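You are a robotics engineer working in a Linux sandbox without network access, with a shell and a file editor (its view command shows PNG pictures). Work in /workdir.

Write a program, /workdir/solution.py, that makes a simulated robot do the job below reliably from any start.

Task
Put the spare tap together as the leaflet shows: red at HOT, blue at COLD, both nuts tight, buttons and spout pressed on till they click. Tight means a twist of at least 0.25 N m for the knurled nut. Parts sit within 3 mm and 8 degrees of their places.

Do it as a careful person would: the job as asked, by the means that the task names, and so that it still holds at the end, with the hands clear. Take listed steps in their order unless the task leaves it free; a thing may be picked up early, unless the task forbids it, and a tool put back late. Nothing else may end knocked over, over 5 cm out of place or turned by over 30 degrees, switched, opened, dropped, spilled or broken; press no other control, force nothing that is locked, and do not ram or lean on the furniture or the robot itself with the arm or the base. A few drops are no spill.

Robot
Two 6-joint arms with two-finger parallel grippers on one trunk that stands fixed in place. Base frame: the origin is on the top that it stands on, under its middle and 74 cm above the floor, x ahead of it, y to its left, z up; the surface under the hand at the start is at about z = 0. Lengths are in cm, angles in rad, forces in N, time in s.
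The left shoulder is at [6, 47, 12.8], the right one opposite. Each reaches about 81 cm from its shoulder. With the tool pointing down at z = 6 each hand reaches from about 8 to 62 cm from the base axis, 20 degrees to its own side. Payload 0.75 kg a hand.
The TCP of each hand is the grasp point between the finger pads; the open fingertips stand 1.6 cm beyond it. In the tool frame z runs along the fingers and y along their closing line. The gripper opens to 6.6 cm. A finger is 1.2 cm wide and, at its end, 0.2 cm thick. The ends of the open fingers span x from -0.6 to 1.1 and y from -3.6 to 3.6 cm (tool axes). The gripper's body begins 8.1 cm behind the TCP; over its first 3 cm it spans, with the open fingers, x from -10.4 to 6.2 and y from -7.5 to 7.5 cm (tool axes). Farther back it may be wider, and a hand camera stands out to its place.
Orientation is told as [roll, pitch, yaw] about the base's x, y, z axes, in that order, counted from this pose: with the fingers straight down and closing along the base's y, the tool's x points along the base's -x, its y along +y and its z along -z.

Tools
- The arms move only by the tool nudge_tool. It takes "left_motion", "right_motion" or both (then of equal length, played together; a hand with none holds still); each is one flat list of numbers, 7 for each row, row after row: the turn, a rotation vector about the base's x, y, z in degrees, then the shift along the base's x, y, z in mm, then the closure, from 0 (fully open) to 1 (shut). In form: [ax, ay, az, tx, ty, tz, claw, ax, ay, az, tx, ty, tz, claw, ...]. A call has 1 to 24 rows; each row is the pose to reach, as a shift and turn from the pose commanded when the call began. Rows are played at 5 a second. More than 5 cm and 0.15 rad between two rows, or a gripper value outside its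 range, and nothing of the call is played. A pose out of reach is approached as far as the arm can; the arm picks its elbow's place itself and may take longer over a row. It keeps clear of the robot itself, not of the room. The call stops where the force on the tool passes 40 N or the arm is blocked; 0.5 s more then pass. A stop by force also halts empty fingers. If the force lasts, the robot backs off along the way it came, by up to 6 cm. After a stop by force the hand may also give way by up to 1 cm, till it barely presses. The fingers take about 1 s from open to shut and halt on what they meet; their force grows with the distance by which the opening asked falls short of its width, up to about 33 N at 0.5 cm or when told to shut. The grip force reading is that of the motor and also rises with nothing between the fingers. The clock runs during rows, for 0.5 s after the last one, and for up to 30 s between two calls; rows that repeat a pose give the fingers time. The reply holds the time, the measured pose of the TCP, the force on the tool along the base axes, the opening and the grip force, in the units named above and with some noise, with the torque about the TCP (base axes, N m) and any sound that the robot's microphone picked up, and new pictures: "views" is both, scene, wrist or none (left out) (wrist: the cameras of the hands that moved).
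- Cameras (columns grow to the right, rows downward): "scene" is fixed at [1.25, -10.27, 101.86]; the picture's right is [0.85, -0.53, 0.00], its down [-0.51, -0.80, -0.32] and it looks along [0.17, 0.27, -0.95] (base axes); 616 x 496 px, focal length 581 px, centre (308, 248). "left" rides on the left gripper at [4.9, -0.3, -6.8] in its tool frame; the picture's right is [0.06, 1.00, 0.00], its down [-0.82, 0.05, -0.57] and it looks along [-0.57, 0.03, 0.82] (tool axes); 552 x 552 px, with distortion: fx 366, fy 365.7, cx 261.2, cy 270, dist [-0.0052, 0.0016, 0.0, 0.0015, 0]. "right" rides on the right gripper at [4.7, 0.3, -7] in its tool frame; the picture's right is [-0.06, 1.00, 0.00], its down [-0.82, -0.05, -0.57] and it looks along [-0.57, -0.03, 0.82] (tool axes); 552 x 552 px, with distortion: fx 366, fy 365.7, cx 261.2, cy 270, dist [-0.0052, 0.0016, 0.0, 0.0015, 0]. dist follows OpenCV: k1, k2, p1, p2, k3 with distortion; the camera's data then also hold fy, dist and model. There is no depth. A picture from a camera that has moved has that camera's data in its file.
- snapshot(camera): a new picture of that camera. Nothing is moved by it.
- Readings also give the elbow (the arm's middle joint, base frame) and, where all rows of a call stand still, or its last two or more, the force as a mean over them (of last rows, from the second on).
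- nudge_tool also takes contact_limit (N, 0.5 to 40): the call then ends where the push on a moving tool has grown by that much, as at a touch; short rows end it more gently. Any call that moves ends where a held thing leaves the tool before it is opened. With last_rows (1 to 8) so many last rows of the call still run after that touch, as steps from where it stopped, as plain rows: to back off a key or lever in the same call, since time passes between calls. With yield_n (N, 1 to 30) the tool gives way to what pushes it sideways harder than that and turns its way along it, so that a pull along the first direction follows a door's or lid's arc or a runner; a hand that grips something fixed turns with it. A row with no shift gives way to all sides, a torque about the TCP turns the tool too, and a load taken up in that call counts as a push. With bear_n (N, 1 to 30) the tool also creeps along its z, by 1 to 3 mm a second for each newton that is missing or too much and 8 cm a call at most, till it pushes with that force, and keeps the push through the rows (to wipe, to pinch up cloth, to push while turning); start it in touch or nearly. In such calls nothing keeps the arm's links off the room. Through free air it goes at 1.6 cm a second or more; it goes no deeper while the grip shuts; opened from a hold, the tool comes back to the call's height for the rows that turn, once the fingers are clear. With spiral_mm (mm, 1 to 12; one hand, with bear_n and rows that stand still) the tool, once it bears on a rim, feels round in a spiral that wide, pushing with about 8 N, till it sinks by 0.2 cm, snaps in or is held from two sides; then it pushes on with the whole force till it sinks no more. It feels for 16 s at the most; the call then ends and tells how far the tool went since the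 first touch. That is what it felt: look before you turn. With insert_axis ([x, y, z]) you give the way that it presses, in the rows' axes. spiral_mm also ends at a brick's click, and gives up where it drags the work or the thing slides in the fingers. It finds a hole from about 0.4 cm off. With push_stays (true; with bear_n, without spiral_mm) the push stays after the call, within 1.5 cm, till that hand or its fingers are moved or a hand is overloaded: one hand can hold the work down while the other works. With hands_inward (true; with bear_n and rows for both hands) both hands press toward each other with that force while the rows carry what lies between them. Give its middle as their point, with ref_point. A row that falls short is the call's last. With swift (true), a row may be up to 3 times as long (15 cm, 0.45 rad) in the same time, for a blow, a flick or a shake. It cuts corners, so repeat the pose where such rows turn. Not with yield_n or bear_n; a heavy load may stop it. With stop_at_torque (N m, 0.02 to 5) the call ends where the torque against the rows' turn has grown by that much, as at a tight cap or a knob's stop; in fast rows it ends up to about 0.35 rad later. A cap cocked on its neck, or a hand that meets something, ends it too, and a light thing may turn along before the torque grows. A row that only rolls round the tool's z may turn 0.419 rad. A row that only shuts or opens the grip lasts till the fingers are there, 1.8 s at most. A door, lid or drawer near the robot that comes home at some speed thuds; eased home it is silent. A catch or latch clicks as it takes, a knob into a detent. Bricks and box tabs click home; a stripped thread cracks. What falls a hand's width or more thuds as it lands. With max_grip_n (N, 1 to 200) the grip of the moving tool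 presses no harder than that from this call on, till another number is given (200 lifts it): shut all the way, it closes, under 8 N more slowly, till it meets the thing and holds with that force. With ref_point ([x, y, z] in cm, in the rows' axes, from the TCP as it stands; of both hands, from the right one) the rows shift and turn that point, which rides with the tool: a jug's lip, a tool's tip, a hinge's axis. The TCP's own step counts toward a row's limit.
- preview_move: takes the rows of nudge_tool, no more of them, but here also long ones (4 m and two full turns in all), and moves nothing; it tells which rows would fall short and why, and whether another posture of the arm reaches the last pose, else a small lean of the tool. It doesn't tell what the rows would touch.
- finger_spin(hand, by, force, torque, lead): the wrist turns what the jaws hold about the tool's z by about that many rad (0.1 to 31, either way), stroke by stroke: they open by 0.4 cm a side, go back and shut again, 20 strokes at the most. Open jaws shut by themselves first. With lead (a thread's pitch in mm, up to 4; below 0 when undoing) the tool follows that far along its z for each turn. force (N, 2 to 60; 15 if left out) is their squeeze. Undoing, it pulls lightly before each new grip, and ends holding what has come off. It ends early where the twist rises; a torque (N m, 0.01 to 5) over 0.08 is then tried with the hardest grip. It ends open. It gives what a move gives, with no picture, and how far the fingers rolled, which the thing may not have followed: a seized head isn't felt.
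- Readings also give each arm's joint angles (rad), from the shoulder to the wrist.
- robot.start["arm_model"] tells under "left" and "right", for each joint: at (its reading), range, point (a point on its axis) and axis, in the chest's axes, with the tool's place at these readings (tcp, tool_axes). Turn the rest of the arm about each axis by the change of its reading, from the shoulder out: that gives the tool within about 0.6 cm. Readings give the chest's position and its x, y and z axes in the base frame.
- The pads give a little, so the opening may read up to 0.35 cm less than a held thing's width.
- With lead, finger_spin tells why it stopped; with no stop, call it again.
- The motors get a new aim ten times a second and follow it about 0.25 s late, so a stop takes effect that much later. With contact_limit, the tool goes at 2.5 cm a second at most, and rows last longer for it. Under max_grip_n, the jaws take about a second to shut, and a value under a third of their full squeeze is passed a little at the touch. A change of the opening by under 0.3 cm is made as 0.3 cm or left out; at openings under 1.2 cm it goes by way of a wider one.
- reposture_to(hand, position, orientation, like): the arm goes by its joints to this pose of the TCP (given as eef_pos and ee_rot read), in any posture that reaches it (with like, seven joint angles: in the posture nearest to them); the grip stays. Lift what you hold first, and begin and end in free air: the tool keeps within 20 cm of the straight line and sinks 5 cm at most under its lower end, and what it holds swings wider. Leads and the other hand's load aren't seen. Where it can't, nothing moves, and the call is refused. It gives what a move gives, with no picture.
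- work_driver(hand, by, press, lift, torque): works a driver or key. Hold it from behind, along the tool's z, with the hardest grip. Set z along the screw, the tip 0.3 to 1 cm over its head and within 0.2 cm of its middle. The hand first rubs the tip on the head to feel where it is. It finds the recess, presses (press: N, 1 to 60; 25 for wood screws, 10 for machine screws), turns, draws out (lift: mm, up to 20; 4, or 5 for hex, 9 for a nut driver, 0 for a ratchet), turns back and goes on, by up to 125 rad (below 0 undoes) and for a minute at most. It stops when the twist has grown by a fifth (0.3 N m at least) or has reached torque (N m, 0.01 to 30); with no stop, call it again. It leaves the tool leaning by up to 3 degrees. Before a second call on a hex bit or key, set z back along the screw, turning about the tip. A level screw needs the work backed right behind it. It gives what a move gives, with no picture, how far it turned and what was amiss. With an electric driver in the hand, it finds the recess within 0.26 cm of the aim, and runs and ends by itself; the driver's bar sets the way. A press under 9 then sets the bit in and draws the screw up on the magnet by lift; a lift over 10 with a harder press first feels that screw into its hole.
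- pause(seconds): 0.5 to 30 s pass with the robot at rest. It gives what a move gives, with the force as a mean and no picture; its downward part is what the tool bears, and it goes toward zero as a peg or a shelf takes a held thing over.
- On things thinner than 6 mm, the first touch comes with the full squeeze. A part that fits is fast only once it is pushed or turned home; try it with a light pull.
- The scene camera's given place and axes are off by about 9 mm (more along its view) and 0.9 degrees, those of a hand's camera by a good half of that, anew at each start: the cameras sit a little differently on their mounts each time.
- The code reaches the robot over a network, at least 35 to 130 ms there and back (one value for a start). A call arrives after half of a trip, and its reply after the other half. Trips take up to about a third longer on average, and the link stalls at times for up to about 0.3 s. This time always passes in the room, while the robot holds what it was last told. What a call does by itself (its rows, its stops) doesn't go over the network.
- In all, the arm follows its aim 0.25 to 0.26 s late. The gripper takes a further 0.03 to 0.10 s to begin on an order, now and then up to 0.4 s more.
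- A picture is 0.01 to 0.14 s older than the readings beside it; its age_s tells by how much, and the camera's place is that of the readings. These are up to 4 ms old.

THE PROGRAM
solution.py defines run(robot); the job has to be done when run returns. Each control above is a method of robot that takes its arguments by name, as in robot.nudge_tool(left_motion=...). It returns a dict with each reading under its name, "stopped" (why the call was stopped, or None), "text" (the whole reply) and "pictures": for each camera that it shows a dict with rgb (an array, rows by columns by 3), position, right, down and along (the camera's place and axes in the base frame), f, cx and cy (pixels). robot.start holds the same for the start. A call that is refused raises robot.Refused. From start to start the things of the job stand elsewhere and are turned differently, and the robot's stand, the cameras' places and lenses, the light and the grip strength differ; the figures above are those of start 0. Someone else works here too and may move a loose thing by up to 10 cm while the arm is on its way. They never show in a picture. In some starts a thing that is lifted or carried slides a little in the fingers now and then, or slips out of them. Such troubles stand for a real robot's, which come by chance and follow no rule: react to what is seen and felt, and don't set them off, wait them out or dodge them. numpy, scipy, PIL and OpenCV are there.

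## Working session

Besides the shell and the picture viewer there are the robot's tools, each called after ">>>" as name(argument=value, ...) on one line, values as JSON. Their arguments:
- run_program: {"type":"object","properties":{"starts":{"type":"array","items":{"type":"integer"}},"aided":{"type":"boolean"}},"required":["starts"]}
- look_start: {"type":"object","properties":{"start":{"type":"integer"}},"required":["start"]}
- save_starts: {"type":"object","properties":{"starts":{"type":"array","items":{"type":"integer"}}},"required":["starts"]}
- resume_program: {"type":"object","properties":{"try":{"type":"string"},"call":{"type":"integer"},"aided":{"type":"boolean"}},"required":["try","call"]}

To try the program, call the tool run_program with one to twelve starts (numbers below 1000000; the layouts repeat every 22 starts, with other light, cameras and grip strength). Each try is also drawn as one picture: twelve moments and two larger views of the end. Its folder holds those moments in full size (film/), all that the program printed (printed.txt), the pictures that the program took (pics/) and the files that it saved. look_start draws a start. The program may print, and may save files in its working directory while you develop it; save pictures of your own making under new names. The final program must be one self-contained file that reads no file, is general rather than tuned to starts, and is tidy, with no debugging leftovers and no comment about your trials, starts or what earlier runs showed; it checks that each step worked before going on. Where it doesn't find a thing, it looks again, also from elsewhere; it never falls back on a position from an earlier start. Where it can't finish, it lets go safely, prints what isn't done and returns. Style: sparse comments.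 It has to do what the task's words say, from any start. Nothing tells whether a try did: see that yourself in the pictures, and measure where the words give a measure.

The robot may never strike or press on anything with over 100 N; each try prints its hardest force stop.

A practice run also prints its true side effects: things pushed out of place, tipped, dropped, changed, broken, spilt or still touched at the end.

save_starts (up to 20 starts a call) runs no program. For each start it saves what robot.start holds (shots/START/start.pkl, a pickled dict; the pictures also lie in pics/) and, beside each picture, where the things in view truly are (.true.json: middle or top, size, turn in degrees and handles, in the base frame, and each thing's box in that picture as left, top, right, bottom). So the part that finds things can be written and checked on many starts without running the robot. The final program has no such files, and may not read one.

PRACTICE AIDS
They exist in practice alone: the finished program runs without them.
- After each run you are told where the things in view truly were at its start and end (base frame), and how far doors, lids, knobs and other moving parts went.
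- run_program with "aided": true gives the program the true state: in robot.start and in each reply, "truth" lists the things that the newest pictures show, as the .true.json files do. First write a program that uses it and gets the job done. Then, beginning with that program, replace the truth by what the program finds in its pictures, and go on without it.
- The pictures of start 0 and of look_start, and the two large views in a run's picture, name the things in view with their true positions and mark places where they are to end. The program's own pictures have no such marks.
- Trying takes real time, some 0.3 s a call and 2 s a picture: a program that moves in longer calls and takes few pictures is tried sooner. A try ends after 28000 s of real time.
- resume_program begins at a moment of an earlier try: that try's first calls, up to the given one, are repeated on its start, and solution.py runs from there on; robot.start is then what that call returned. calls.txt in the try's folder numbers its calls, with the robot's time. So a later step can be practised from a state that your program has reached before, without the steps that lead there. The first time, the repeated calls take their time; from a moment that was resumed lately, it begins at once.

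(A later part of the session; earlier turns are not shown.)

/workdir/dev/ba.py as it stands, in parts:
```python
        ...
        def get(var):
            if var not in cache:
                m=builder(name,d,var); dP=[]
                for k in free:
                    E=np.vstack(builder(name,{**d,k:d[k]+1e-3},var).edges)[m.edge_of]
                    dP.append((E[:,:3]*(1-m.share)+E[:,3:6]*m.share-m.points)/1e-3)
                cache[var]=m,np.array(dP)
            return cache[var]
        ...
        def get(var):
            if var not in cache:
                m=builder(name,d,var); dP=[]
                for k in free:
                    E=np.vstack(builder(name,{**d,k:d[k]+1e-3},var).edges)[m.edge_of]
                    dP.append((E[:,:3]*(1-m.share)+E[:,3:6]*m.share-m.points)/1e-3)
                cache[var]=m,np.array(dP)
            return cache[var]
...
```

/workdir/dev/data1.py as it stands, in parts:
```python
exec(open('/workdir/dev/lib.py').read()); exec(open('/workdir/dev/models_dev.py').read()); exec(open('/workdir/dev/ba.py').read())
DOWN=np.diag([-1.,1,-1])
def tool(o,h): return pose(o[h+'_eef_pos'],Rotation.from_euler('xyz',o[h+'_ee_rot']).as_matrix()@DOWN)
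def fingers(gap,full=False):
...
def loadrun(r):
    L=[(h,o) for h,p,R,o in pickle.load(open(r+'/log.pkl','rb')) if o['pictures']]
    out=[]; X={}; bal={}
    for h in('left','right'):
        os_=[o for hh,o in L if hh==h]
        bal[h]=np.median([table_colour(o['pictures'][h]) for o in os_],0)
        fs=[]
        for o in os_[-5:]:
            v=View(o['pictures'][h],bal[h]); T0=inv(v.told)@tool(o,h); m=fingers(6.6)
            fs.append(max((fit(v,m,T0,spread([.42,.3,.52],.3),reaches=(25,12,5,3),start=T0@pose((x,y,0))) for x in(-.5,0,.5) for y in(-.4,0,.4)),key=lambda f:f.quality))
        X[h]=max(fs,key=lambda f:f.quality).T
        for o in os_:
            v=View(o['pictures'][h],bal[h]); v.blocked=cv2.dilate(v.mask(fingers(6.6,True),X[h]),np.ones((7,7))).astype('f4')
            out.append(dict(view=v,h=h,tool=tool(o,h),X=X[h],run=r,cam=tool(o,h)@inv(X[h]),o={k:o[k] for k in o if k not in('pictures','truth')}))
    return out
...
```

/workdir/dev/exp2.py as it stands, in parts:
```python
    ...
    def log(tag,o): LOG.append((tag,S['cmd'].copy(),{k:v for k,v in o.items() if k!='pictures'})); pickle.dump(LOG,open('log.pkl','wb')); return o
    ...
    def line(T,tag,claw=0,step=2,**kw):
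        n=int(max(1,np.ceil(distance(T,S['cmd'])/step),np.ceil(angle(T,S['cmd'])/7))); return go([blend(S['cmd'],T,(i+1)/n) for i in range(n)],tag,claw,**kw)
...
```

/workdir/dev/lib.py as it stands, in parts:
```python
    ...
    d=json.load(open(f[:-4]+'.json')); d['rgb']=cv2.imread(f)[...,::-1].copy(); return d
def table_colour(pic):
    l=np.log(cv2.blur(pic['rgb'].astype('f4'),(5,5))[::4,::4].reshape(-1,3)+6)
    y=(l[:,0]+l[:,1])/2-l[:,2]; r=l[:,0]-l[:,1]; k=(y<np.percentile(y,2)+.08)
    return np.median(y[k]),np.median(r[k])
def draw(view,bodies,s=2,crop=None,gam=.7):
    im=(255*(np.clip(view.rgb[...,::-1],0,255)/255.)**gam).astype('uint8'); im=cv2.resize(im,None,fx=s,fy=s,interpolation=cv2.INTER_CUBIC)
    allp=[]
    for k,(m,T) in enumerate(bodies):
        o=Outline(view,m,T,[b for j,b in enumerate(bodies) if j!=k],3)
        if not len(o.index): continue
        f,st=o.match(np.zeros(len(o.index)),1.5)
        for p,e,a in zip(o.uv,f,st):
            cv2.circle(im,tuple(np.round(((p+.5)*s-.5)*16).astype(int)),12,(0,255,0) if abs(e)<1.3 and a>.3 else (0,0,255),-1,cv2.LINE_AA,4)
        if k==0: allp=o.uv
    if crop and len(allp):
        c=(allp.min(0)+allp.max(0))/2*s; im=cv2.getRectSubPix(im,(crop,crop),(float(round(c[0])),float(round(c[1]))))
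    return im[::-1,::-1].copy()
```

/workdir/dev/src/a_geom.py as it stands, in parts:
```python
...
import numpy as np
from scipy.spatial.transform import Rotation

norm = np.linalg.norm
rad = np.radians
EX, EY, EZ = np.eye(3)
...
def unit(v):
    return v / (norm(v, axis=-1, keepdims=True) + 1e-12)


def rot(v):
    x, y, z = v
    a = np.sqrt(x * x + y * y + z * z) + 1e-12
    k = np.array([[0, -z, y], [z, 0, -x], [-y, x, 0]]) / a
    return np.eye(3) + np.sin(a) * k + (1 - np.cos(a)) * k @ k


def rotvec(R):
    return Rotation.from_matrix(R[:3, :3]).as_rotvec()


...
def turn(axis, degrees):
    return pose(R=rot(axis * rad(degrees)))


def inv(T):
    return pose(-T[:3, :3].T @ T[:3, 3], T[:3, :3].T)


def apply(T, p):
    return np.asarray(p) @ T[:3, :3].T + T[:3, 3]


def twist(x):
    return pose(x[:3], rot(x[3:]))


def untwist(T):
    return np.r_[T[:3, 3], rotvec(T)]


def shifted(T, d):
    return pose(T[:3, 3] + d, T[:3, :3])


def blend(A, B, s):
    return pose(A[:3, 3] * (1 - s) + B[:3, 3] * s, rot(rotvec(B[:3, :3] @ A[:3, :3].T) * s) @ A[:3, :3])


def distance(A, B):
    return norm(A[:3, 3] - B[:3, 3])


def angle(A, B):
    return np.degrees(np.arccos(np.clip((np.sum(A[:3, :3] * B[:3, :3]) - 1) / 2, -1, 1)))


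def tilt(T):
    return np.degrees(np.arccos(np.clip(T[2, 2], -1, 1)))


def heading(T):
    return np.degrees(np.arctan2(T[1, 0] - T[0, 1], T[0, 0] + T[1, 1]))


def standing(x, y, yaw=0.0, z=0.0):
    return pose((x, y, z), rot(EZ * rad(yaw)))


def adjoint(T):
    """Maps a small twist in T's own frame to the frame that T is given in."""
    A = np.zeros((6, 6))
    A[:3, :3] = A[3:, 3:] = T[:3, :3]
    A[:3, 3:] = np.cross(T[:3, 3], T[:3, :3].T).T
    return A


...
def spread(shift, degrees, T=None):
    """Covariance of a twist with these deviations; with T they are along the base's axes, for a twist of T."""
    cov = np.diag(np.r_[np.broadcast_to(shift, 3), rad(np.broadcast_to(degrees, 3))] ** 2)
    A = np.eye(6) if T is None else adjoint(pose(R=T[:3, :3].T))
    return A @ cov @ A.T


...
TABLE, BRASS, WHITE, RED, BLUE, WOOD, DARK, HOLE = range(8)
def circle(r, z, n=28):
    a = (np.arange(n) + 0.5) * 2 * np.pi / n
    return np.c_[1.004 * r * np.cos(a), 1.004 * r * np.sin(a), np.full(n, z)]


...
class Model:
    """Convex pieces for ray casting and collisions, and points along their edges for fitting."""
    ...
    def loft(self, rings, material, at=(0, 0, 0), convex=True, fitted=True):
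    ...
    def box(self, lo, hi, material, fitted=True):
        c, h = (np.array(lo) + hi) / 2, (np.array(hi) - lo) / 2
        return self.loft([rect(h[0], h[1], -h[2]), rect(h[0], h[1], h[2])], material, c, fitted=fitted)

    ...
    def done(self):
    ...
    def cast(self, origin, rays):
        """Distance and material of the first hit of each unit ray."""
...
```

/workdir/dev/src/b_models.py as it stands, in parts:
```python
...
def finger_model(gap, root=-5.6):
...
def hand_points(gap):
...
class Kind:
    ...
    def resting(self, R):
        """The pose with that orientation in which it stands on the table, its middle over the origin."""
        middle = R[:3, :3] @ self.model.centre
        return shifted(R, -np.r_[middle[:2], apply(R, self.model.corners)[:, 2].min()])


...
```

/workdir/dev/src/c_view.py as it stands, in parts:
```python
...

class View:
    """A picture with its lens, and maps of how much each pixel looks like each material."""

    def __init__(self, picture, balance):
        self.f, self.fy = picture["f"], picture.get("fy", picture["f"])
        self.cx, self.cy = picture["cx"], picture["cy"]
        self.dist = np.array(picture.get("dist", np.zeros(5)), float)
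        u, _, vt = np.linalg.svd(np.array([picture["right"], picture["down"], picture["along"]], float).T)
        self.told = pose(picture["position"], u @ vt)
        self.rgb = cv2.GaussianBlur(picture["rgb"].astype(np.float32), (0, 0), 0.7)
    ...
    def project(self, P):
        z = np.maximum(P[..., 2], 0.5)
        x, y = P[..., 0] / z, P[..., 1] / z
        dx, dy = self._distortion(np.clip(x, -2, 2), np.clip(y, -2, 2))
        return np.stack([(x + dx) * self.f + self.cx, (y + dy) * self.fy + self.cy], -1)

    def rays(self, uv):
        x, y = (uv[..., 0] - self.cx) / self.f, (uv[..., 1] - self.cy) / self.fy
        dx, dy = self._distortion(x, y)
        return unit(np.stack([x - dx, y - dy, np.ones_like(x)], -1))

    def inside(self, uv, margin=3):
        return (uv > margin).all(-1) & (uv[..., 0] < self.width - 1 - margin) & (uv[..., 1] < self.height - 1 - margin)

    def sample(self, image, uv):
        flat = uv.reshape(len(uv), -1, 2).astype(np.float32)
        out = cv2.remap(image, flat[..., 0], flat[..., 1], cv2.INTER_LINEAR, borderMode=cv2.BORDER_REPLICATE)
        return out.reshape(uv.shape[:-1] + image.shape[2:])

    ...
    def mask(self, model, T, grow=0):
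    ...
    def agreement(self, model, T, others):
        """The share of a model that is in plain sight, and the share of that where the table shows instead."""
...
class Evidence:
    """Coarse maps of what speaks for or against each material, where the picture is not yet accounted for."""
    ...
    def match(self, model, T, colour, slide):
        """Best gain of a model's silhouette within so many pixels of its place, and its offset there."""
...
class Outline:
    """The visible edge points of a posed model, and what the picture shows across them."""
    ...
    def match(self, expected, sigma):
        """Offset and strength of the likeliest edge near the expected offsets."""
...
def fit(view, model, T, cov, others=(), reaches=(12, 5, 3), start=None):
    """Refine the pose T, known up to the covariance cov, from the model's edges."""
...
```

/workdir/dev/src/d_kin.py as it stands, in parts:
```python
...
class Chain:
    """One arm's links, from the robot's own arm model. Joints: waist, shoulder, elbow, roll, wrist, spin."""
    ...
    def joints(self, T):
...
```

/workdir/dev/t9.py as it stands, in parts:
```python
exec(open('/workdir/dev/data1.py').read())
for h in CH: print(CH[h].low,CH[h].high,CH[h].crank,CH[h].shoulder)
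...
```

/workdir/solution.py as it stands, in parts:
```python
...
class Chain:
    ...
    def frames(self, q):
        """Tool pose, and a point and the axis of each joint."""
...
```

```bash
cd /workdir; cat > dev/src/e_arm.py <<'E'


class Filter:
    """Extended Kalman filter over the errors of the arms and the poses of the things."""

    def __init__(self):
        self.P, self.nodes = np.zeros((0, 0)), []

    def add(self, node, cov):
        node.slot = np.arange(len(cov)) + len(self.P)
        self.P = block_diag(self.P, cov)
        self.nodes.append(node)

    def remove(self, node):
        self.P = np.delete(np.delete(self.P, node.slot, 0), node.slot, 1)
        self.nodes.remove(node)
        for other in self.nodes:
            other.slot = other.slot - len(node.slot) * (other.slot[0] > node.slot[0])

    def loosen(self, slot, cov, keep=1.0):
        self.P[slot, :] *= keep
        self.P[:, slot] *= keep
        self.P[np.ix_(slot, slot)] += cov

    def rows(self, node, J):
        out = np.zeros((6, len(self.P)))
        out[:, node.slot] = J
        return out

    def correct(self, J, info, gradient):
        PJ = self.P @ J.T
        K = PJ @ np.linalg.inv(np.eye(6) + info @ J @ PJ)
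        step = K @ gradient
        self.P -= K @ info @ PJ.T
        self.P = (self.P + self.P.T) / 2
        for node in self.nodes:
            node.amend(step[node.slot])


# --------------------------------------------------------------------- arm

class Trouble(Exception):
    """A step did not go as planned and may be tried again."""


class Arm:
    """One arm: where its tool truly is, and how to get it somewhere despite the friction in its joints.

    The errors are six joint offsets, the sag of two joints, a shift of the base, a twist of the tool,
    and a small twist that holds only near the present posture.
    """

    DRIFT = spread(0.04, 0.13)
    JITTER = np.array([1.0, 2.0, 1.5, 1.0, 1.3, 1.3]) * 1e-3

    def __init__(self, robot, hand, kalman):
        self.robot, self.hand, self.kalman = robot, hand, kalman
        self.chain = Chain(robot.start, hand)
        self.error = np.zeros(23)
        kalman.add(self, block_diag(np.diag(np.r_[[0.04] * 6, 0.01, 0.01, [0.35] * 3] ** 2), spread(0.05, 0.3), self.DRIFT))
        self.lag = np.array([[4, 44, 14, 4, 6, 7], [-4, 0, 0, -5, -8, -6]]) * 1e-3  # moving down, up in angle
        self.way = np.zeros(6, int)
        self.q = self.mount = self.balance = self.held = None
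        self.read(robot.start)
        self.aim, self.synced = self.q, False
        self.claw, self.grip_limit = 0.0, None
        self.home = self.chain.joints(pose((23, 50 * self.chain.side, 26), DOWN))

    def read(self, reply):
        hand = self.hand
        self.reply = reply
        self.told = pose(reply[hand + "_eef_pos"], Rotation.from_euler("xyz", reply[hand + "_ee_rot"]).as_matrix() @ DOWN)
        q = self.chain.joints(self.told)
        if self.q is not None:
            keep = np.exp(-norm((q - self.q) * [4, 4, 3, 2, 2, 1]))
            self.kalman.loosen(self.slot[17:], (1 - keep ** 2) * self.DRIFT, keep)
            self.error[17:] *= keep
        self.q, self.gap = q, reply[hand + "_finger_gap"]
        self.force = np.array(reply.get(hand + "_mean force", reply[hand + "_force"]), float)
        return reply

    def loads(self, q):
        upper, fore = np.sin(q[1] + self.chain.crank), np.sin(q[1] + q[2])
        return 0.6 * (upper + fore), fore

    def offsets(self, q):
        return self.error[:6] + np.r_[0, self.error[6:8] * self.loads(q), 0, 0, 0]

    def pose(self, q=None):
        q = self.q if q is None else q
        return shifted(self.chain.tool(q + self.offsets(q)), self.error[8:11]) @ twist(self.error[11:17] + self.error[17:])

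    def solve(self, T):
        q = self.chain.joints(shifted(T @ inv(twist(self.error[11:17] + self.error[17:])), -self.error[8:11]))
        return q - self.offsets(q - self.error[:6])

    def slack(self, T):
        """How far the nearest joint stays from its limit, in rad; below 0 where the pose is out of reach."""
        q, chain = self.solve(T), self.chain
        bend = min(q[2], q[2] + self.offsets(q)[2]) - chain.crank
        return min((q - chain.low).min() - 0.04, (chain.high - q).min() - 0.04, bend - 0.2, q[4] - 0.35)

    def camera(self):
        return self.pose() @ self.mount

    def jacobian(self):
        own, J = adjoint(pose(R=self.pose()[:3, :3].T)), self.chain.jacobian(self.q)
        return self.kalman.rows(self, np.c_[own @ J, own @ J[:, 1:3] * self.loads(self.q), own[:, :3], np.eye(6), np.eye(6)])

    def amend(self, step):
        self.error += step

    def load_scale(self, q):
        return np.array([1, 0.1 + 0.95 * max(self.loads(q)[0], 0.1), 1, 1, 1, 1])

    def aim_for(self, q, way):
        return q - self.lag[(way > 0).astype(int), range(6)] * self.load_scale(q)

    def play(self, aims, **options):
        """Run rows through these joint aims."""
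        for first in range(0, len(aims), 24):
            part, origin, rows = aims[first:first + 24], self.chain.tool(self.aim), []
            for aim in part:
                T = self.chain.tool(aim)
                rows += [*np.degrees(rotvec(T @ inv(origin))), *(10 * (T - origin)[:3, 3]), self.claw]
            self.read(self.robot.nudge_tool(**{self.hand + "_motion": [float(v) for v in rows]}, views="none", **options))
            self.aim = part[-1]
            if self.reply["stopped"] or "out of reach" in self.reply["text"]:
                self.aim, self.synced = self.q, False
                note(self.hand, "STOP", self.reply["text"][self.reply["text"].find("chest axes") + 60:])  #D
                raise Trouble("the arm was stopped")

    def steps(self, a, b, pace):
        poses = [self.chain.tool(a + (b - a) * s) for s in np.linspace(0, 1, 5)]
        rows = 4 * max(max(distance(A, B) / pace, angle(A, B) / 7.5) for A, B in zip(poses, poses[1:]))
        return list(np.linspace(a, b, int(np.ceil(max(rows, 0.1))) + 1)[1:])

    def follow(self, path, pace=3.5, hold=1, **options):
        """Go through these joint angles, aiming past each by what the friction holds back."""
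        aims, q = [self.aim], self.q
        for goal in path:
            moving = np.abs(goal - q) > 0.002
            self.way = np.where(moving, np.sign(goal - q), self.way).astype(int)
            aim = np.where(moving, self.aim_for(goal, self.way), aims[-1])
            aims += self.steps(aims[-1], np.clip(aim, self.chain.low + 0.01, self.chain.high - 0.01), pace)
            q = np.where(moving, goal, q)
        self.play(aims[1:] + aims[-1:] * hold, **options)

    def glide(self, T, pace=2.0, **options):
        """Move the tool along a straight line."""
        start = self.pose()
        count = int(max(distance(start, T) / 2, angle(start, T) / 7)) + 1
        self.follow([self.solve(blend(start, T, (k + 1) / count)) for k in range(count)], pace, **options)

    def sync(self):
        """Rows count from the commanded pose; this makes it known again. Only for free air."""
        aim = self.aim_for(self.q, np.array([1, -1, -1, 1, 1, 1]))
        T = self.chain.tool(aim)
        self.read(self.robot.reposture_to(
            hand=self.hand, position=[float(v) for v in T[:3, 3]], like=self.reply[self.hand + "_joint angles"],
            orientation=[float(v) for v in Rotation.from_matrix(T[:3, :3] @ DOWN).as_euler("xyz")]))
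        self.aim, self.synced = aim, True

    def adjust(self, T, point, tolerance, learn=True):
        """One correction toward T, made with those joints whose sticking does least harm. False if none helps."""
        now = self.pose()
        at = apply(now, point)
        miss = np.r_[apply(T, point) - at, rotvec(T @ inv(now))] / tolerance
        J = self.chain.jacobian(self.q)
        J[:3] += np.cross(J[3:].T, at - now[:3, 3]).T
        J /= tolerance[:, None]
        best, best_step = miss @ miss - 0.5, None
        for used in map(np.array, itertools.product((False, True), repeat=6)):
            A, step = J[:, used], np.zeros(6)
            step[used] = np.linalg.solve(A.T @ A + 100 * np.eye(used.sum()), A.T @ miss)
            turning = np.sign(step) != self.way
            jitter = used * (self.JITTER + turning * 0.1 * (self.lag[0] - self.lag[1]))
            cost = ((miss - J @ step) ** 2).sum() + 0.5 * ((J * jitter) ** 2).sum()
            if cost < best:
                best, best_step = cost, step
        if best_step is None:
            return False
        used, before = best_step != 0, self.q
        way = np.where(used, np.sign(best_step), self.way).astype(int)
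        aim = np.where(used, self.aim_for(self.q + best_step, way), self.aim)
        aim = np.where(used & ((aim - self.aim) * way < 0.0007), self.aim + way * 0.0007, aim)
        self.way = way
        self.play(self.steps(self.aim, aim, 1.0) + [aim])
        note(self.hand, "adjust", miss * tolerance * [10, 10, 10, 57, 57, 57], "want", best_step * 1e3, "got", (self.q - before) * 1e3, "lag", (self.q - self.aim) * 1e3, self.force, level=2)  #D
        if learn:
            for j in np.flatnonzero(used):
                lag = (self.q[j] - self.aim[j]) / self.load_scale(self.q)[j]
                self.lag[int(way[j] > 0), j] += 0.7 * (lag - self.lag[int(way[j] > 0), j])
        return True

    def settle(self, T, point=PINCH, side=0.05, height=0.15, degrees=0.7, tries=6):
        tolerance = np.r_[side, side, height, [rad(degrees)] * 3]
        for _ in range(tries):
            if not self.adjust(T, point, tolerance):
                break

    def set_gap(self, gap, **options):
        self.claw = float(np.clip(1 - gap / FULL_GAP, 0, 1))
        self.play([self.aim] * 4, **options)

    def picture(self):
        reply = self.read(self.robot.snapshot(camera=self.hand))
        picture = reply["pictures"][self.hand]
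        self.balance = table_colour(picture["rgb"], self.balance)
        view = View(picture, self.balance)
        if self.mount is None:
            told, model = inv(view.told) @ self.told, finger_model(self.gap, -2.5)
            fits = [fit(view, model, told, spread([0.42, 0.3, 0.52], 0.3), reaches=(25, 12, 5, 3), start=told @ pose((x, y, 0)))
                    for x in (-0.5, 0, 0.5) for y in (-0.4, 0, 0.4)]
            self.mount = inv(max(fits, key=lambda f: f.quality).T)
            note(self.hand, "mount", untwist(told @ self.mount), max(f.quality for f in fits))  #D
        view.blocked = view.mask(finger_model(self.gap), inv(self.mount), 3).astype(np.float32)
        return view
E
cat > dev/src/f_world.py <<'E'


# ------------------------------------------------------------------- world

ON_TOP = ([0.4, 0.4, 0.02], [0.3, 0.3, 8])
TABLE_TOP = Model().box((-4, -58, 0), (70, 60, 0.1), TABLE).done()
ROBOT = Model()
ROBOT.loft([circle(5.5, 0, 12), circle(5.5, 12, 12), circle(4.5, 70, 12)], DARK)
for _y in (-47, 47):
    ROBOT.loft([circle(10.8, 0, 12), circle(10.8, 1.6, 12)], DARK, (6, _y, 0))
    ROBOT.loft([circle(7.5, 0, 12), circle(7.5, 17, 12)], DARK, (6, _y, 0))
ROBOT.done()
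SIDES = [turn(EX, 90), turn(EX, -90)]


class Thing:
    """A thing that has been seen. Its pose counts from its parent: the table (None), the deck or an arm."""

    def __init__(self, kalman, kind, T, cov):
        self.kalman, self.kind, self.model = kalman, kind, kind.model
        self.local, self.parent = T, None
        self.nearest, self.seen_in = np.inf, None
        kalman.add(self, cov)

    def pose(self):
        return self.local if self.parent is None else self.parent.pose() @ self.local

    def jacobian(self):
        J = self.kalman.rows(self, np.eye(6))
        return J if self.parent is None else J + adjoint(inv(self.local)) @ self.parent.jacobian()

    def amend(self, step):
        self.local = self.local @ twist(step)

    def attach(self, parent, T, cov):
        self.parent, self.local = parent, T if parent is None else inv(parent.pose()) @ T
        self.kalman.loosen(self.slot, cov, 0.0)

    def middle(self):
        return apply(self.pose(), self.model.centre)

    def play(self):
        """How it may have moved unseen."""
        if self.kind is DECK:
            return spread(0.001, 0.01)
        if self.parent is None and self.kind is not SPOUT:
            return spread(*ON_TOP, self.pose())
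        return spread(0.25, 4)


def rests(kind):
    """The ways in which a kind of thing may be found on the table."""
    if kind is SPOUT:
        upright = kind.resting(np.eye(4))
        return [kind.resting(R) for R in (*SIDES, turn(EY, -16), turn(EY, -33))] + [shifted(upright, 1.4 * EZ)]
    return [kind.resting(np.eye(4))]


class World:
    """What the hand cameras have seen so far."""

    def __init__(self, kalman):
        self.kalman, self.things, self.doubts = kalman, [], []
        self.cells = np.array([(x, y, 1.0) for x in np.arange(-1, 67, 3) for y in np.arange(-54, 57, 3)])
        self.cells = self.cells[ROBOT.clearance(self.cells) > 0]
        self.unseen = np.ones(len(self.cells), bool)

    def find(self, kind):
        return [t for t in self.things if t.kind is kind]

    def add(self, kind, T, cov):
        self.things.append(Thing(self.kalman, kind, T, cov))
        return self.things[-1]

    def remove(self, thing):
        note("remove", thing.kind.name, thing.middle())  #D
        self.things.remove(thing)
        self.kalman.remove(thing)

    def bodies(self, arm, but=()):
        base = inv(arm.camera())
        return [(t.model, base @ t.pose()) for t in self.things if t not in but]

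    def expect(self, thing, arm):
        """Pose of a thing in a hand's camera, its derivative by the filter's state, and its covariance."""
        O = thing.pose()
        J = thing.jacobian() - adjoint(inv(O) @ arm.pose()) @ arm.jacobian()
        return inv(arm.camera()) @ O, J, J @ self.kalman.P @ J.T + spread(0.002, 0.01)

    def absorb(self, thing, arm, found):
        T, J, cov = self.expect(thing, arm)
        ray = inv(T)[:3, 3] - thing.model.centre
        size = min(thing.model.radius, 3 if thing.kind is LEAFLET else 15)
        floor = spread(0.01 + 0.0006 * norm(ray) + 0.1 * (thing.kind is LEAFLET), 1.3 / size)
        floor[:3, :3] += np.outer(ray, ray) * (0.002 + 0.015 / size) ** 2
        blur = np.linalg.inv(np.eye(6) + found.info @ floor)
        info, moved = blur @ found.info, untwist(inv(T) @ found.T)
        surprise = moved @ np.linalg.solve(np.eye(6) + info @ cov, info @ moved)
        if surprise > 30 and thing.kind is DECK:
            self.kalman.loosen(arm.slot[17:], arm.DRIFT * min(surprise / 10, 25))
        elif surprise > 30:
            self.kalman.loosen(thing.slot, thing.play())
        self.kalman.correct(J, info, info @ moved + blur @ found.pull)
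        note("  saw", thing.kind.name, "q %.2f n %.0f chi %.0f" % (found.quality, found.amount, surprise), "d %.0f" % norm(ray), moved * [10, 10, 10, 57, 57, 57], level=1 if surprise > 30 else 2)  #D

    def track(self, view, arm, thing):
        """Look for a known thing where it should be. False if the picture speaks against it."""
        T, _, cov = self.expect(thing, arm)
        away, others = norm(apply(T, thing.model.centre)), self.bodies(arm, [thing])
        visible, bare = view.agreement(thing.model, T, others)
        if visible < 0.12 or away > 55 + 2 * thing.model.radius:
            return True
        cov = 2 * cov + 0.25 * thing.play()
        doubt = view.f * np.sqrt(np.trace(cov[:3, :3]) + np.trace(cov[3:, 3:]) * thing.model.radius ** 2 / 4) / away
        found = fit(view, thing.model, T, cov, others, (25, 12, 5, 3)[(doubt < 12) + (doubt < 3):])
        if found.quality > 0.45 and found.amount > 6 and (visible > 0.4 or thing.parent or not thing.kind.loose):
            self.absorb(thing, arm, found)
            thing.seen_in = view
            return True
        note("  no fit", thing.kind.name, "vis %.2f bare %.2f q %.2f n %.0f d %.0f" % (visible, bare, found.quality, found.amount, away), level=1 if visible > 0.5 else 2)  #D
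        if thing.parent is None and thing.kind in ON_TABLE and visible > 0.5 and bare > 0.6 and doubt < 15:
            self.doubts.append(thing.middle())
            self.remove(thing)
        return visible < 0.5

    def slid(self, view, arm, evidence, kind, poses, slide):
        """The best of these poses after sliding each over the table to where the picture has it."""
        C = arm.camera()
        (gain, offset), T = max(((evidence.match(kind.model, inv(C) @ T, kind.colour, slide), T) for T in poses),
                                key=lambda m: m[0][0])
        at = apply(T, kind.model.centre * [1, 1, kind is not LEAFLET])
        ray = C[:3, :3] @ view.rays(view.project(apply(inv(C), at)) + offset)
        return gain, shifted(T, C[:3, 3] + ray * (at[2] - C[2, 3]) / min(ray[2], -0.1) - at)

    def refined(self, view, arm, evidence, kind, T, step):
        for step, slide in ((step / 2, 0.04), (step / 4, 0.02)):
            here = pose(apply(T, kind.model.centre))
            poses = [here @ turn(EZ, a) @ inv(here) @ T for a in ((-step, 0, step) if kind.symmetry else (0,))]
            gain, T = self.slid(view, arm, evidence, kind, poses, slide * view.f)
        return gain, T

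    def unexplained(self, view, arm, but=()):
        free = (view.blocked < 0.01) & (view.mask(TABLE_TOP, inv(arm.camera())) > 0)
        for model, T in self.bodies(arm, but):
            free &= view.mask(model, T, 2 + int(0.15 * view.f / max(norm(apply(T, model.centre)), 10))) == 0
        return free

    def discover_fixture(self, view, arm, kind, xs, ys):
        evidence = Evidence(view, self.unexplained(view, arm), 4)
        poses = [standing(x, y, yaw) for x in xs for y in ys for yaw in range(-30, 31, 10)]
        T = self.refined(view, arm, evidence, kind, self.slid(view, arm, evidence, kind, poses, 50)[1], 10)[1]
        thing = self.add(kind, T, spread([3, 3, 0.02], [0.03, 0.03, 5]))
        T, _, cov = self.expect(thing, arm)
        found = fit(view, kind.model, T, cov, self.bodies(arm, [thing]), (25, 18, 12, 5, 3))
        vague = np.sqrt(np.linalg.inv(found.info + np.linalg.inv(spread([3, 3, 0.02], [0.1, 0.1, 5]))).diagonal()[:2].max())
        note("fixture", kind.name, thing.local[:2, 3], heading(thing.local), "q %.2f n %.0f vague %.2f" % (found.quality, found.amount, vague))  #D
        if found.quality > (0.6 if kind is DECK else 0.3) and found.amount > 25 and vague < 0.2:
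            self.absorb(thing, arm, found)
        else:
            self.remove(thing)

    def identify(self, view, arm, free, blob, others):
        """The kind and pose that best account for a patch of the picture."""
        C, (rows, columns) = arm.camera(), np.nonzero(blob)
        ray = C[:3, :3] @ view.rays(np.array([columns.mean(), rows.mean()]))
        away = (C[2, 3] - 1.5) / max(-ray[2], 0.1)
        scale, spot = view.f / away, C[:3, 3] + ray * away
        area = {m: view.looks[m][blob].sum() / scale ** 2 for m in (BRASS, RED, BLUE, WOOD)}
        if away > 55 or sum(area.values()) < 0.8:
            return None, spot, None
        evidence = Evidence(view, free & (cv2.dilate(blob.astype(np.uint8), np.ones((9, 9)), iterations=3) > 0),
                            max(int(scale / 5 + 0.5), 1))
        slide, options = 0.5 * max(np.ptp(rows), np.ptp(columns)) + scale, []
        for kind in ON_TABLE:
            least = {BRASS: 22 if kind is SPOUT else 4, WOOD: 15}.get(kind.colour, 0.25)
            if area[kind.colour] > least:
                step = 15 if kind.symmetry != 180 or kind.colour == WOOD else 30
                for rest in rests(kind):
                    level = apply(rest, kind.model.centre)[2]
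                    at = (spot + ray * (level - 1.5) / ray[2]) * [1, 1, 0]
                    poses = [pose(at) @ turn(EZ, yaw) @ rest for yaw in range(0, kind.symmetry or 1, step)]
                    options.append((*self.slid(view, arm, evidence, kind, poses, slide), kind, step))
        options.sort(key=lambda o: -o[0])
        best = (0, None, spot, None)
        for gain, T, kind, step in [o for o in options[:4] if o[0] > 0.55 * options[0][0]]:
            T = self.refined(view, arm, evidence, kind, T, step)[1]
            cov = spread([0.5, 0.5, 0.6], 8) if kind is SPOUT else spread([0.5, 0.5, 0.15], [0.7, 0.7, 10], T)
            found = fit(view, kind.model, inv(C) @ T, cov, others, (12, 8, 5, 3) if scale > 14 else (8, 5, 3))
            gain = evidence.match(kind.model, found.T, kind.colour, 0)[0]
            visible, bare = view.agreement(kind.model, found.T, others)
            note("    try", kind.name, "gain %.1f q %.2f vis %.2f bare %.2f" % (gain / scale ** 2, found.quality, visible, bare), level=2)  #D
            if found.quality > 0.45 and visible > 0.6 and bare < 0.25 and gain * (0.3 + found.quality) > best[0]:
                best = (gain * (0.3 + found.quality), kind, T, found)
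        if best[1] is None and sum(area.values()) > 1.5 and TABLE_TOP.clearance(spot[None] * [1, 1, 0])[0] < 0.5:
            self.doubts.append(spot)
        return best[1:]

    def discover(self, view, arm, unsure):
        """Account for whatever else lies on the table in this picture."""
        C = arm.camera()
        free = self.unexplained(view, arm, unsure)
        stuff = sum(view.looks[m] for m in (BRASS, RED, BLUE, WOOD)) > 0.5
        todo = cv2.morphologyEx((stuff & free).astype(np.uint8), cv2.MORPH_OPEN, np.ones((3, 3)))
        for _ in range(14):
            joined = cv2.morphologyEx(todo, cv2.MORPH_CLOSE, np.ones((5, 5)))
            count, labels, stats, _ = cv2.connectedComponentsWithStats(joined)
            if count < 2 or stats[1:, 4].max() < 45:
                break
            blob = labels == 1 + stats[1:, 4].argmax()
            kind, T, found = self.identify(view, arm, free, blob, self.bodies(arm, unsure))
            if kind is None:
                todo[blob] = 0
                continue
            middle = apply(C @ found.T, kind.model.centre)
            rivals = [t for t in self.things if t.parent is None and t.kind in ON_TABLE and norm((t.middle() - middle)[:2]) < 2]
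            thing = next((t for t in rivals if t.kind is kind and t.seen_in is view), None)
            for rival in rivals:
                if rival is not thing:
                    self.remove(rival)
            if thing is None:
                thing = self.add(kind, T, spread(1.0, 10) if kind is SPOUT else spread([1, 1, 0.02], [0.3, 0.3, 15], T))
                self.absorb(thing, arm, found)
                note("new", kind.name, thing.middle(), "yaw %.0f tilt %.0f q %.2f" % (heading(thing.pose()), tilt(thing.pose()), found.quality))  #D
            thing.seen_in, thing.nearest = view, norm(middle - C[:3, 3])
            unsure = [t for t in unsure if t is not thing]
            covered = view.mask(kind.model, found.T, 3) > 0
            todo[covered if todo[covered & blob].sum() > 20 else covered | blob] = 0
            free &= ~covered

    def in_sight(self, view, C):
        """Which cells of the table a camera there would show well."""
        P = apply(inv(C), self.cells)
        clear = (P[:, 2] > 5) & (norm(P, axis=1) < 50) & view.inside(view.project(P))
        for d in (EX, -EX, EY, -EY):
            uv = view.project(P + 2.5 * d)
            clear &= view.inside(uv) & (view.sample(view.blocked, uv) < 0.01)
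        large = [(t.model, inv(C) @ t.pose()) for t in self.things if t.kind in (DECK, LEAFLET, SPOUT)]
        clear[clear] = cast(large, unit(P[clear]))[0] > norm(P[clear], axis=1)
        return clear

    def look(self, arm, discover=True):
        view, eye = arm.picture(), arm.camera()[:3, 3]
        note(arm.hand, "LOOK", arm.pose()[:3, 3], level=2)  #D
        unsure = []
        for thing in sorted(self.things, key=lambda t: (t.kind is not DECK, norm(t.middle() - eye))):
            agrees = self.track(view, arm, thing)
            if thing in self.things and thing.parent is None and thing.kind in ON_TABLE:
                closer = thing.seen_in is view and norm(thing.middle() - eye) < 0.75 * thing.nearest
                if not agrees or closer and thing.kind.loose:
                    unsure.append(thing)
        if discover:
            self.discover(view, arm, unsure)
            self.unseen &= ~self.in_sight(view, arm.camera())
        show(self, view, arm)  #D
        return view

    def obstacles(self, but=()):
        things = [t for t in self.things if t not in but and not isinstance(t.parent, Arm)]
        return [(t.model, inv(t.pose()), t.middle()) for t in things] + [(ROBOT, np.eye(4), ROBOT.centre)]


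def clearance(points, obstacles, limit=3.0):
    lo, hi, least = points.min(0), points.max(0), limit
    for model, into, middle in obstacles:
        if norm(np.clip(middle, lo, hi) - middle) < model.radius + least:
            least = min(least, model.clearance(apply(into, points), max(least, 0.1)).min())
    return least
E
python - <<'E'
s=open('/workdir/dev/src/a_geom.py').read()
s=s.replace("from scipy.spatial.transform","from scipy.linalg import block_diag\nfrom scipy.spatial.transform")
open('/workdir/dev/src/a_geom.py','w').write(s)
s=open('/workdir/dev/src/c_view.py').read()
s=s.replace('''class View:
''','''def table_colour(rgb, known=None):
    """The table's tint in this picture. It is the bluest of the large surfaces."""
    r, g, b = np.log(cv2.blur(rgb.astype(np.float32), (5, 5))[::4, ::4].reshape(-1, 3) + 6).T
    tint = np.c_[(r + g) / 2 - b, r - g]
    if known is None:
        return np.median(tint[tint[:, 0] < np.percentile(tint[:, 0], 3) + 0.1], 0)
    plain = norm(tint - known, axis=1) < 0.1
    return (known + np.median(tint[plain], 0)) / 2 if plain.mean() > 0.12 else known


class View:
''',1)
open('/workdir/dev/src/c_view.py','w').write(s)
s=open('/workdir/dev/lib.py').read()
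a=s.index("def table_colour(pic)"); b=s.index("def draw(")
s=s[:a]+"def note(*a,level=1): pass\ndef show(*a): pass\n"+s[b:]
open('/workdir/dev/lib.py','w').write(s)
s=open('/workdir/dev/data1.py').read().replace("table_colour(o['pictures'][h])","table_colour(o['pictures'][h]['rgb'])")
open('/workdir/dev/data1.py','w').write(s)
E
```

```text
(no output)
```

```bash
cd /workdir; python - <<'E'
s=open('dev/src/e_arm.py').read()
a=s.index("    def follow("); b=s.index("    def glide(")
s=s[:a]+'''    def follow(self, path, pace=3.5, hold=1, **options):
        """Go through these joint angles, aiming past each by what the friction holds back."""
        aims, q = [self.aim], self.q
        for goal in path:
            moving = np.abs(goal - q) > 0.002
            way = np.where(moving, np.sign(goal - q), self.way).astype(int)
            turning, self.way = way != self.way, way
            taken_up = aims[-1] + 0.85 * turning * (self.aim_for(q, way) - aims[-1])
            for aim in [taken_up] * turning.any() + [np.where(moving, self.aim_for(goal, way), aims[-1])]:
                aims += self.steps(aims[-1], np.clip(aim, self.chain.low + 0.01, self.chain.high - 0.01), pace)
            q = np.where(moving, goal, q)
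        self.play(aims[1:] + aims[-1:] * hold, **options)

    def relax(self):
        """Aim where the joints stand, so that the tool pushes nowhere."""
        aim = self.q - self.lag.mean(0) * self.load_scale(self.q)
        self.way = np.zeros(6, int)
        self.play(self.steps(self.aim, aim, 2.0))

'''+s[b:]
open('dev/src/e_arm.py','w').write(s)
E
cat > dev/src/g_motion.py <<'E'


# ------------------------------------------------------------------ motion

def gaze(point, away, yaw, pitch):
    """Tool pose from which the hand's camera sees a point clear of the fingers."""
    R = rot(EZ * rad(yaw)) @ rot(-EY * rad(pitch)) @ DOWN
    return pose(point - R @ (np.array([4.8, 0, -6.9]) + away * np.array([-0.25, 0, 0.97])), R)


def backed(T, by):
    return T @ pose((0, 0, -by))


class Mover:
    """Moves the arms among the things, one at a time, and looks around."""

    def __init__(self, robot):
        kalman = Filter()
        self.robot, self.world = robot, World(kalman)
        self.arms = [Arm(robot, hand, kalman) for hand in ("left", "right")]
        self.parked = set()
        self.random = np.random.default_rng(0)
        self.deck = self.last_view = None

    def cloud(self, arm):
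        points = hand_points(arm.gap)
        return points if arm.held is None else np.vstack([points, apply(arm.held.local, arm.held.model.skin)])

    def room(self, arm, q, cloud, obstacles):
        T, joints, _ = arm.chain.frames(q)
        forearm = np.linspace(joints[2], joints[3], 6)[3:] - 4 * EZ
        points = np.vstack([apply(arm.pose(q), cloud), forearm])
        return min(points[:, 2].min(), clearance(points, obstacles))

    def route(self, arm, goal):
        """Joint waypoints to a goal that keep clear of everything."""
        cloud, obstacles, chain = self.cloud(arm), self.world.obstacles(), arm.chain
        ends = [(arm.pose(q), self.room(arm, q, cloud, obstacles)) for q in (arm.q, goal)]

        def above(T, rise, back):
            inward = unit((chain.shoulder - T[:3, 3]) * [1, 1, 0]) * back
            q = arm.solve(shifted(T, rise * EZ + inward))
            return np.clip(q, np.maximum(chain.low + 0.05, [-9, -9, 0.3, -9, 0.3, -9]), chain.high - 0.05)

        def margin(path):
            least = np.inf
            for a, b in zip([arm.q] + path, path):
                for q in arm.steps(a, b, 1.8):
                    T = arm.pose(q)
                    wanted = min([2.0] + [room - 0.25 + 0.3 * distance(T, end) for end, room in ends])
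                    least = min(least, self.room(arm, q, cloud, obstacles) - wanted)
                    if least < best[0]:
                        return least
            return least

        best, (A, _), (B, _) = (-np.inf, None), *ends
        low = min(A[2, 3], B[2, 3])
        for rise, back in [(0, 0), (3, 0), (6, 0), (10, 0), (14, 0), (18, 0), (6, 8), (12, 8), (18, 8), (24, 6), (22, 16)]:
            vias = [[above(T, max(low + rise - T[2, 3], 0), b) for b in {0, back}] for T in (A, B)] if rise else [[], []]
            path = vias[0] + vias[1][::-1] + [goal]
            best = max(best, (margin(path), path), key=lambda b: b[0])
            if best[0] >= 0:
                break
        note(arm.hand, "route", rise, back, "margin %.2f" % best[0], B[:3, 3], level=2 if best[0] >= 0 else 1)  #D
        if best[0] < -1.0:
            raise Trouble("no clear way")
        return best[1]

    def go(self, arm, goal):
        if not arm.synced and self.room(arm, arm.q, self.cloud(arm), self.world.obstacles()) > 2.0:
            arm.sync()
        arm.follow(self.route(arm, goal), 3.0 if arm.held else 4.2)
        if not arm.synced and self.room(arm, arm.q, self.cloud(arm), self.world.obstacles()) > 2.0:
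            arm.sync()

    def park(self, arm):
        if arm not in self.parked:
            self.go(arm, arm.home)
            self.parked.add(arm)

    def travel(self, arm, T):
        self.park(self.other(arm))
        self.parked.discard(arm)
        self.go(arm, arm.solve(T))

    def other(self, arm):
        return self.arms[arm is self.arms[0]]

    def look(self, arm, discover=True):
        self.last_view = self.world.look(arm, discover)
        return self.last_view

    def can_stand(self, arm, T, obstacles, cloud=hand_points(FULL_GAP)):
        return arm.slack(T) > 0.03 and self.room(arm, arm.solve(T), cloud, obstacles) > 2.5

    def look_at(self, point, away=24, arm=None, yaw=None, pitch=0, discover=True):
        """Take a picture of a place, from as near to the wished side as can be reached."""
        point, obstacles, options = np.asarray(point, float), self.world.obstacles(), []
        for a in [arm] if arm else self.arms:
            reach = (point - a.chain.shoulder)[:2]
            wished = np.degrees(np.arctan2(reach[1], reach[0])) if yaw is None else yaw
            for dy, dp, dd in itertools.product(range(-150, 181, 30), (0, 12, -12, 24, 36), (0, 7)):
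                cost = norm(reach) + 10 * (a in self.parked) + 0.15 * abs(dy) + 0.6 * abs(dp) + dd
                options.append((cost, a, (point, away + dd, wished + dy, pitch + dp)))
        for _, a, where in sorted(options, key=lambda o: o[0]):
            T = gaze(*where)
            eye = apply(T, (4.8, 0, -6.9))
            sight = np.linspace(eye, point + 3 * unit(eye - point), 20)
            if self.can_stand(a, T, obstacles) and clearance(sight, [o for o in obstacles if o[0].radius > 12]) > 0.8:
                if a.held is None and a.claw > 0:
                    a.set_gap(FULL_GAP)
                self.travel(a, T)
                return self.look(a, discover)
        return None

    def find_deck(self):
        """Find the deck and the leaflet, and let each arm learn its errors from a few sights of the deck."""
        world = self.world
        for arm in self.arms:
            side = arm.chain.side
            for x, y, yaw in [(35, 3, 0), (38, 8, -25), (32, -5, -50), (42, 0, -10), (27, 5, -20)]:
                if self.deck is None:
                    view = self.look_at((x, y * side, 4), 40, arm, yaw * side, 10, False)
                    if view:
                        world.discover_fixture(view, arm, DECK, range(26, 48, 6), range(-12, 13, 6))
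                        self.deck = next(iter(world.find(DECK)), None)
            if self.deck is None:
                continue
            for y, yaw, pitch in [(0, -10, 25), (12, -20, 25), (-8, -35, 30), (18, 0, 25)]:
                if not world.find(LEAFLET):
                    x = self.deck.pose()[0, 3]
                    view = self.look_at((x + 12, y * side, 0), 46, arm, yaw * side, pitch, False)
                    if view:
                        world.discover_fixture(view, arm, LEAFLET, x + np.arange(18, 34, 5), range(-24, 29, 7))
            for y, away, yaw, pitch in [(2, 34, 0, 10), (5, 27, -90, 0), (7, 25, 40, -5), (0, 25, -45, 20)]:
                self.look_at(apply(self.deck.pose(), (0, y * side, DECK_TOP)), away, arm, yaw * side, pitch, False)
        if self.deck is None:
            raise Trouble("the deck was not found")

    def sweep_poses(self):
        poses, obstacles = [], self.world.obstacles()
        for arm in self.arms:
            for x, y, yaw, pitch in itertools.product(range(4, 64, 11), (-4, 10, 25, 40), (0, -90, 90, 180), (-10, 12)):
                T = gaze(np.array([x, y * arm.chain.side, 0.0]) + self.random.uniform(-3, 3, 3), 36, yaw, pitch)
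                if self.can_stand(arm, T, obstacles):
                    poses.append((arm, T, self.world.in_sight(self.last_view, T @ arm.mount)))
        return poses

    def search(self, found, pictures=30):
        """Look over the table until found() holds: first where something is unclear, then where nothing was seen."""
        world, poses, visited = self.world, None, []
        for _ in range(pictures):
            if found():
                return True
            doubts = [p for p in world.doubts if sum(norm((p - v)[:2]) < 4 for v in visited) < 1 + (not world.unseen.any())]
            known = [t.middle() for t in world.things if t.kind in ON_TABLE and t.nearest < 30]
            world.doubts = doubts = [p for p in doubts if all(norm((p - k)[:2]) > 2.5 for k in known)]
            try:
                if doubts and (len(visited) < 2 or world.unseen.mean() < 0.3):
                    visited.append(doubts[-1])
                    self.look_at(doubts[-1] * [1, 1, 0], 30, yaw=self.random.uniform(-180, 180) if len(visited) > 4 else None)
                    continue
                poses = poses or self.sweep_poses()
                arm, T, sight = max(poses, key=lambda p: (p[2] & world.unseen).sum() * (0.6 if p[0] in self.parked else 1))
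                if not (sight & world.unseen).any():
                    world.unseen[:], poses = True, None
                    continue
                world.unseen &= ~sight
                self.travel(arm, T)
                self.look(arm)
            except Trouble as trouble:
                note("search trouble", trouble)  #D
        return found()
E
cat > dev/hooks.py <<'E'

import time as _time, pickle as _pickle, os as _os
np.set_printoptions(linewidth=250, suppress=True, precision=2)
_LOG = open("log.txt", "w"); _N = [0, 0]
def note(*a, level=1):
    print("" if level == 1 else "~", "%d" % _N[0], *a, file=_LOG, flush=True)
def show(world, view, arm):
    im = np.ascontiguousarray((255 * (np.clip(view.rgb[..., ::-1], 0, 255) / 255.) ** .7).astype("uint8"))
    bodies = world.bodies(arm)
    for k, (m, T) in enumerate(bodies):
        if view.inside(view.project(apply(T, m.corners)), -20).any():
            o = Outline(view, m, T, bodies[:k] + bodies[k + 1:], 1)
            for p in o.uv: im[int(round(p[1])), int(round(p[0]))] = (0, 255, 0) if world.things[k].seen_in is view else (255, 0, 255)
    im = im[::-1, ::-1].copy(); cv2.putText(im, "%d %s" % (_N[0], arm.hand[0]), (4, 18), 0, .6, (0, 255, 255), 2)
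    _os.makedirs("an", exist_ok=True); cv2.imwrite("an/%04d.jpg" % _N[0], im, [1, 88])
class Recorder:
    def __init__(self, robot):
        self.r, self.start, self.Refused = robot, robot.start, robot.Refused
        self.f = open("calls.pkl", "wb"); self.dump("start", {}, robot.start)
    def dump(self, name, kw, o):
        o = dict(o); o["pictures"] = {k: {a: b for a, b in p.items() if a != "rgb"} for k, p in o.get("pictures", {}).items()}
        _pickle.dump((name, kw, o), self.f); self.f.flush()
    def __getattr__(self, name):
        def call(**kw):
            _N[0] += 1
            try: o = getattr(self.r, name)(**kw)
            except self.Refused as e: note("REFUSED", name, e); raise
            self.dump(name, kw, o)
            extra = [l for l in o["text"].split("\n") if not l.startswith(("t:", "left_", "right_", "chest ", "stops so far"))]
            if extra and name != "snapshot": note("TEXT", name, extra)
            return o
        return call
E
cat > dev/build.py <<'E'
import glob,sys,re
final='final' in sys.argv; extra=[a for a in sys.argv[1:] if a.endswith('.py')]
out=''
for f in sorted(glob.glob('/workdir/dev/src/*.py')):
    out+=open(f).read()
    if f.endswith('a_geom.py') and not final: out+=open('/workdir/dev/hooks.py').read()
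for e in extra: out+='\n\n'+open(e).read()
if final: out=''.join(l for l in out.splitlines(True) if not l.rstrip().endswith('#D'))
compile(out,'solution.py','exec'); open('/workdir/solution.py','w').write(out); print(len(out.splitlines()),'lines')
E
cat > dev/x_survey.py <<'E'
def run(robot):
    m = Mover(Recorder(robot)); t=_time.process_time()
    m.find_deck(); note('cpu',_time.process_time()-t)
    ok = m.search(lambda: all(len(m.world.find(k)) >= k.count for k in ON_TABLE))
    print(ok, _N[0], round(_time.process_time()-t))
    _pickle.dump([(t.kind.name, t.middle(), heading(t.pose()), tilt(t.pose())) for t in m.world.things], open('things.pkl','wb'))
    for a in m.arms: note(a.hand, a.error*100)
    for a in m.arms: m.park(a)
E
python dev/build.py dev/x_survey.py
```

```text
1371 lines
```

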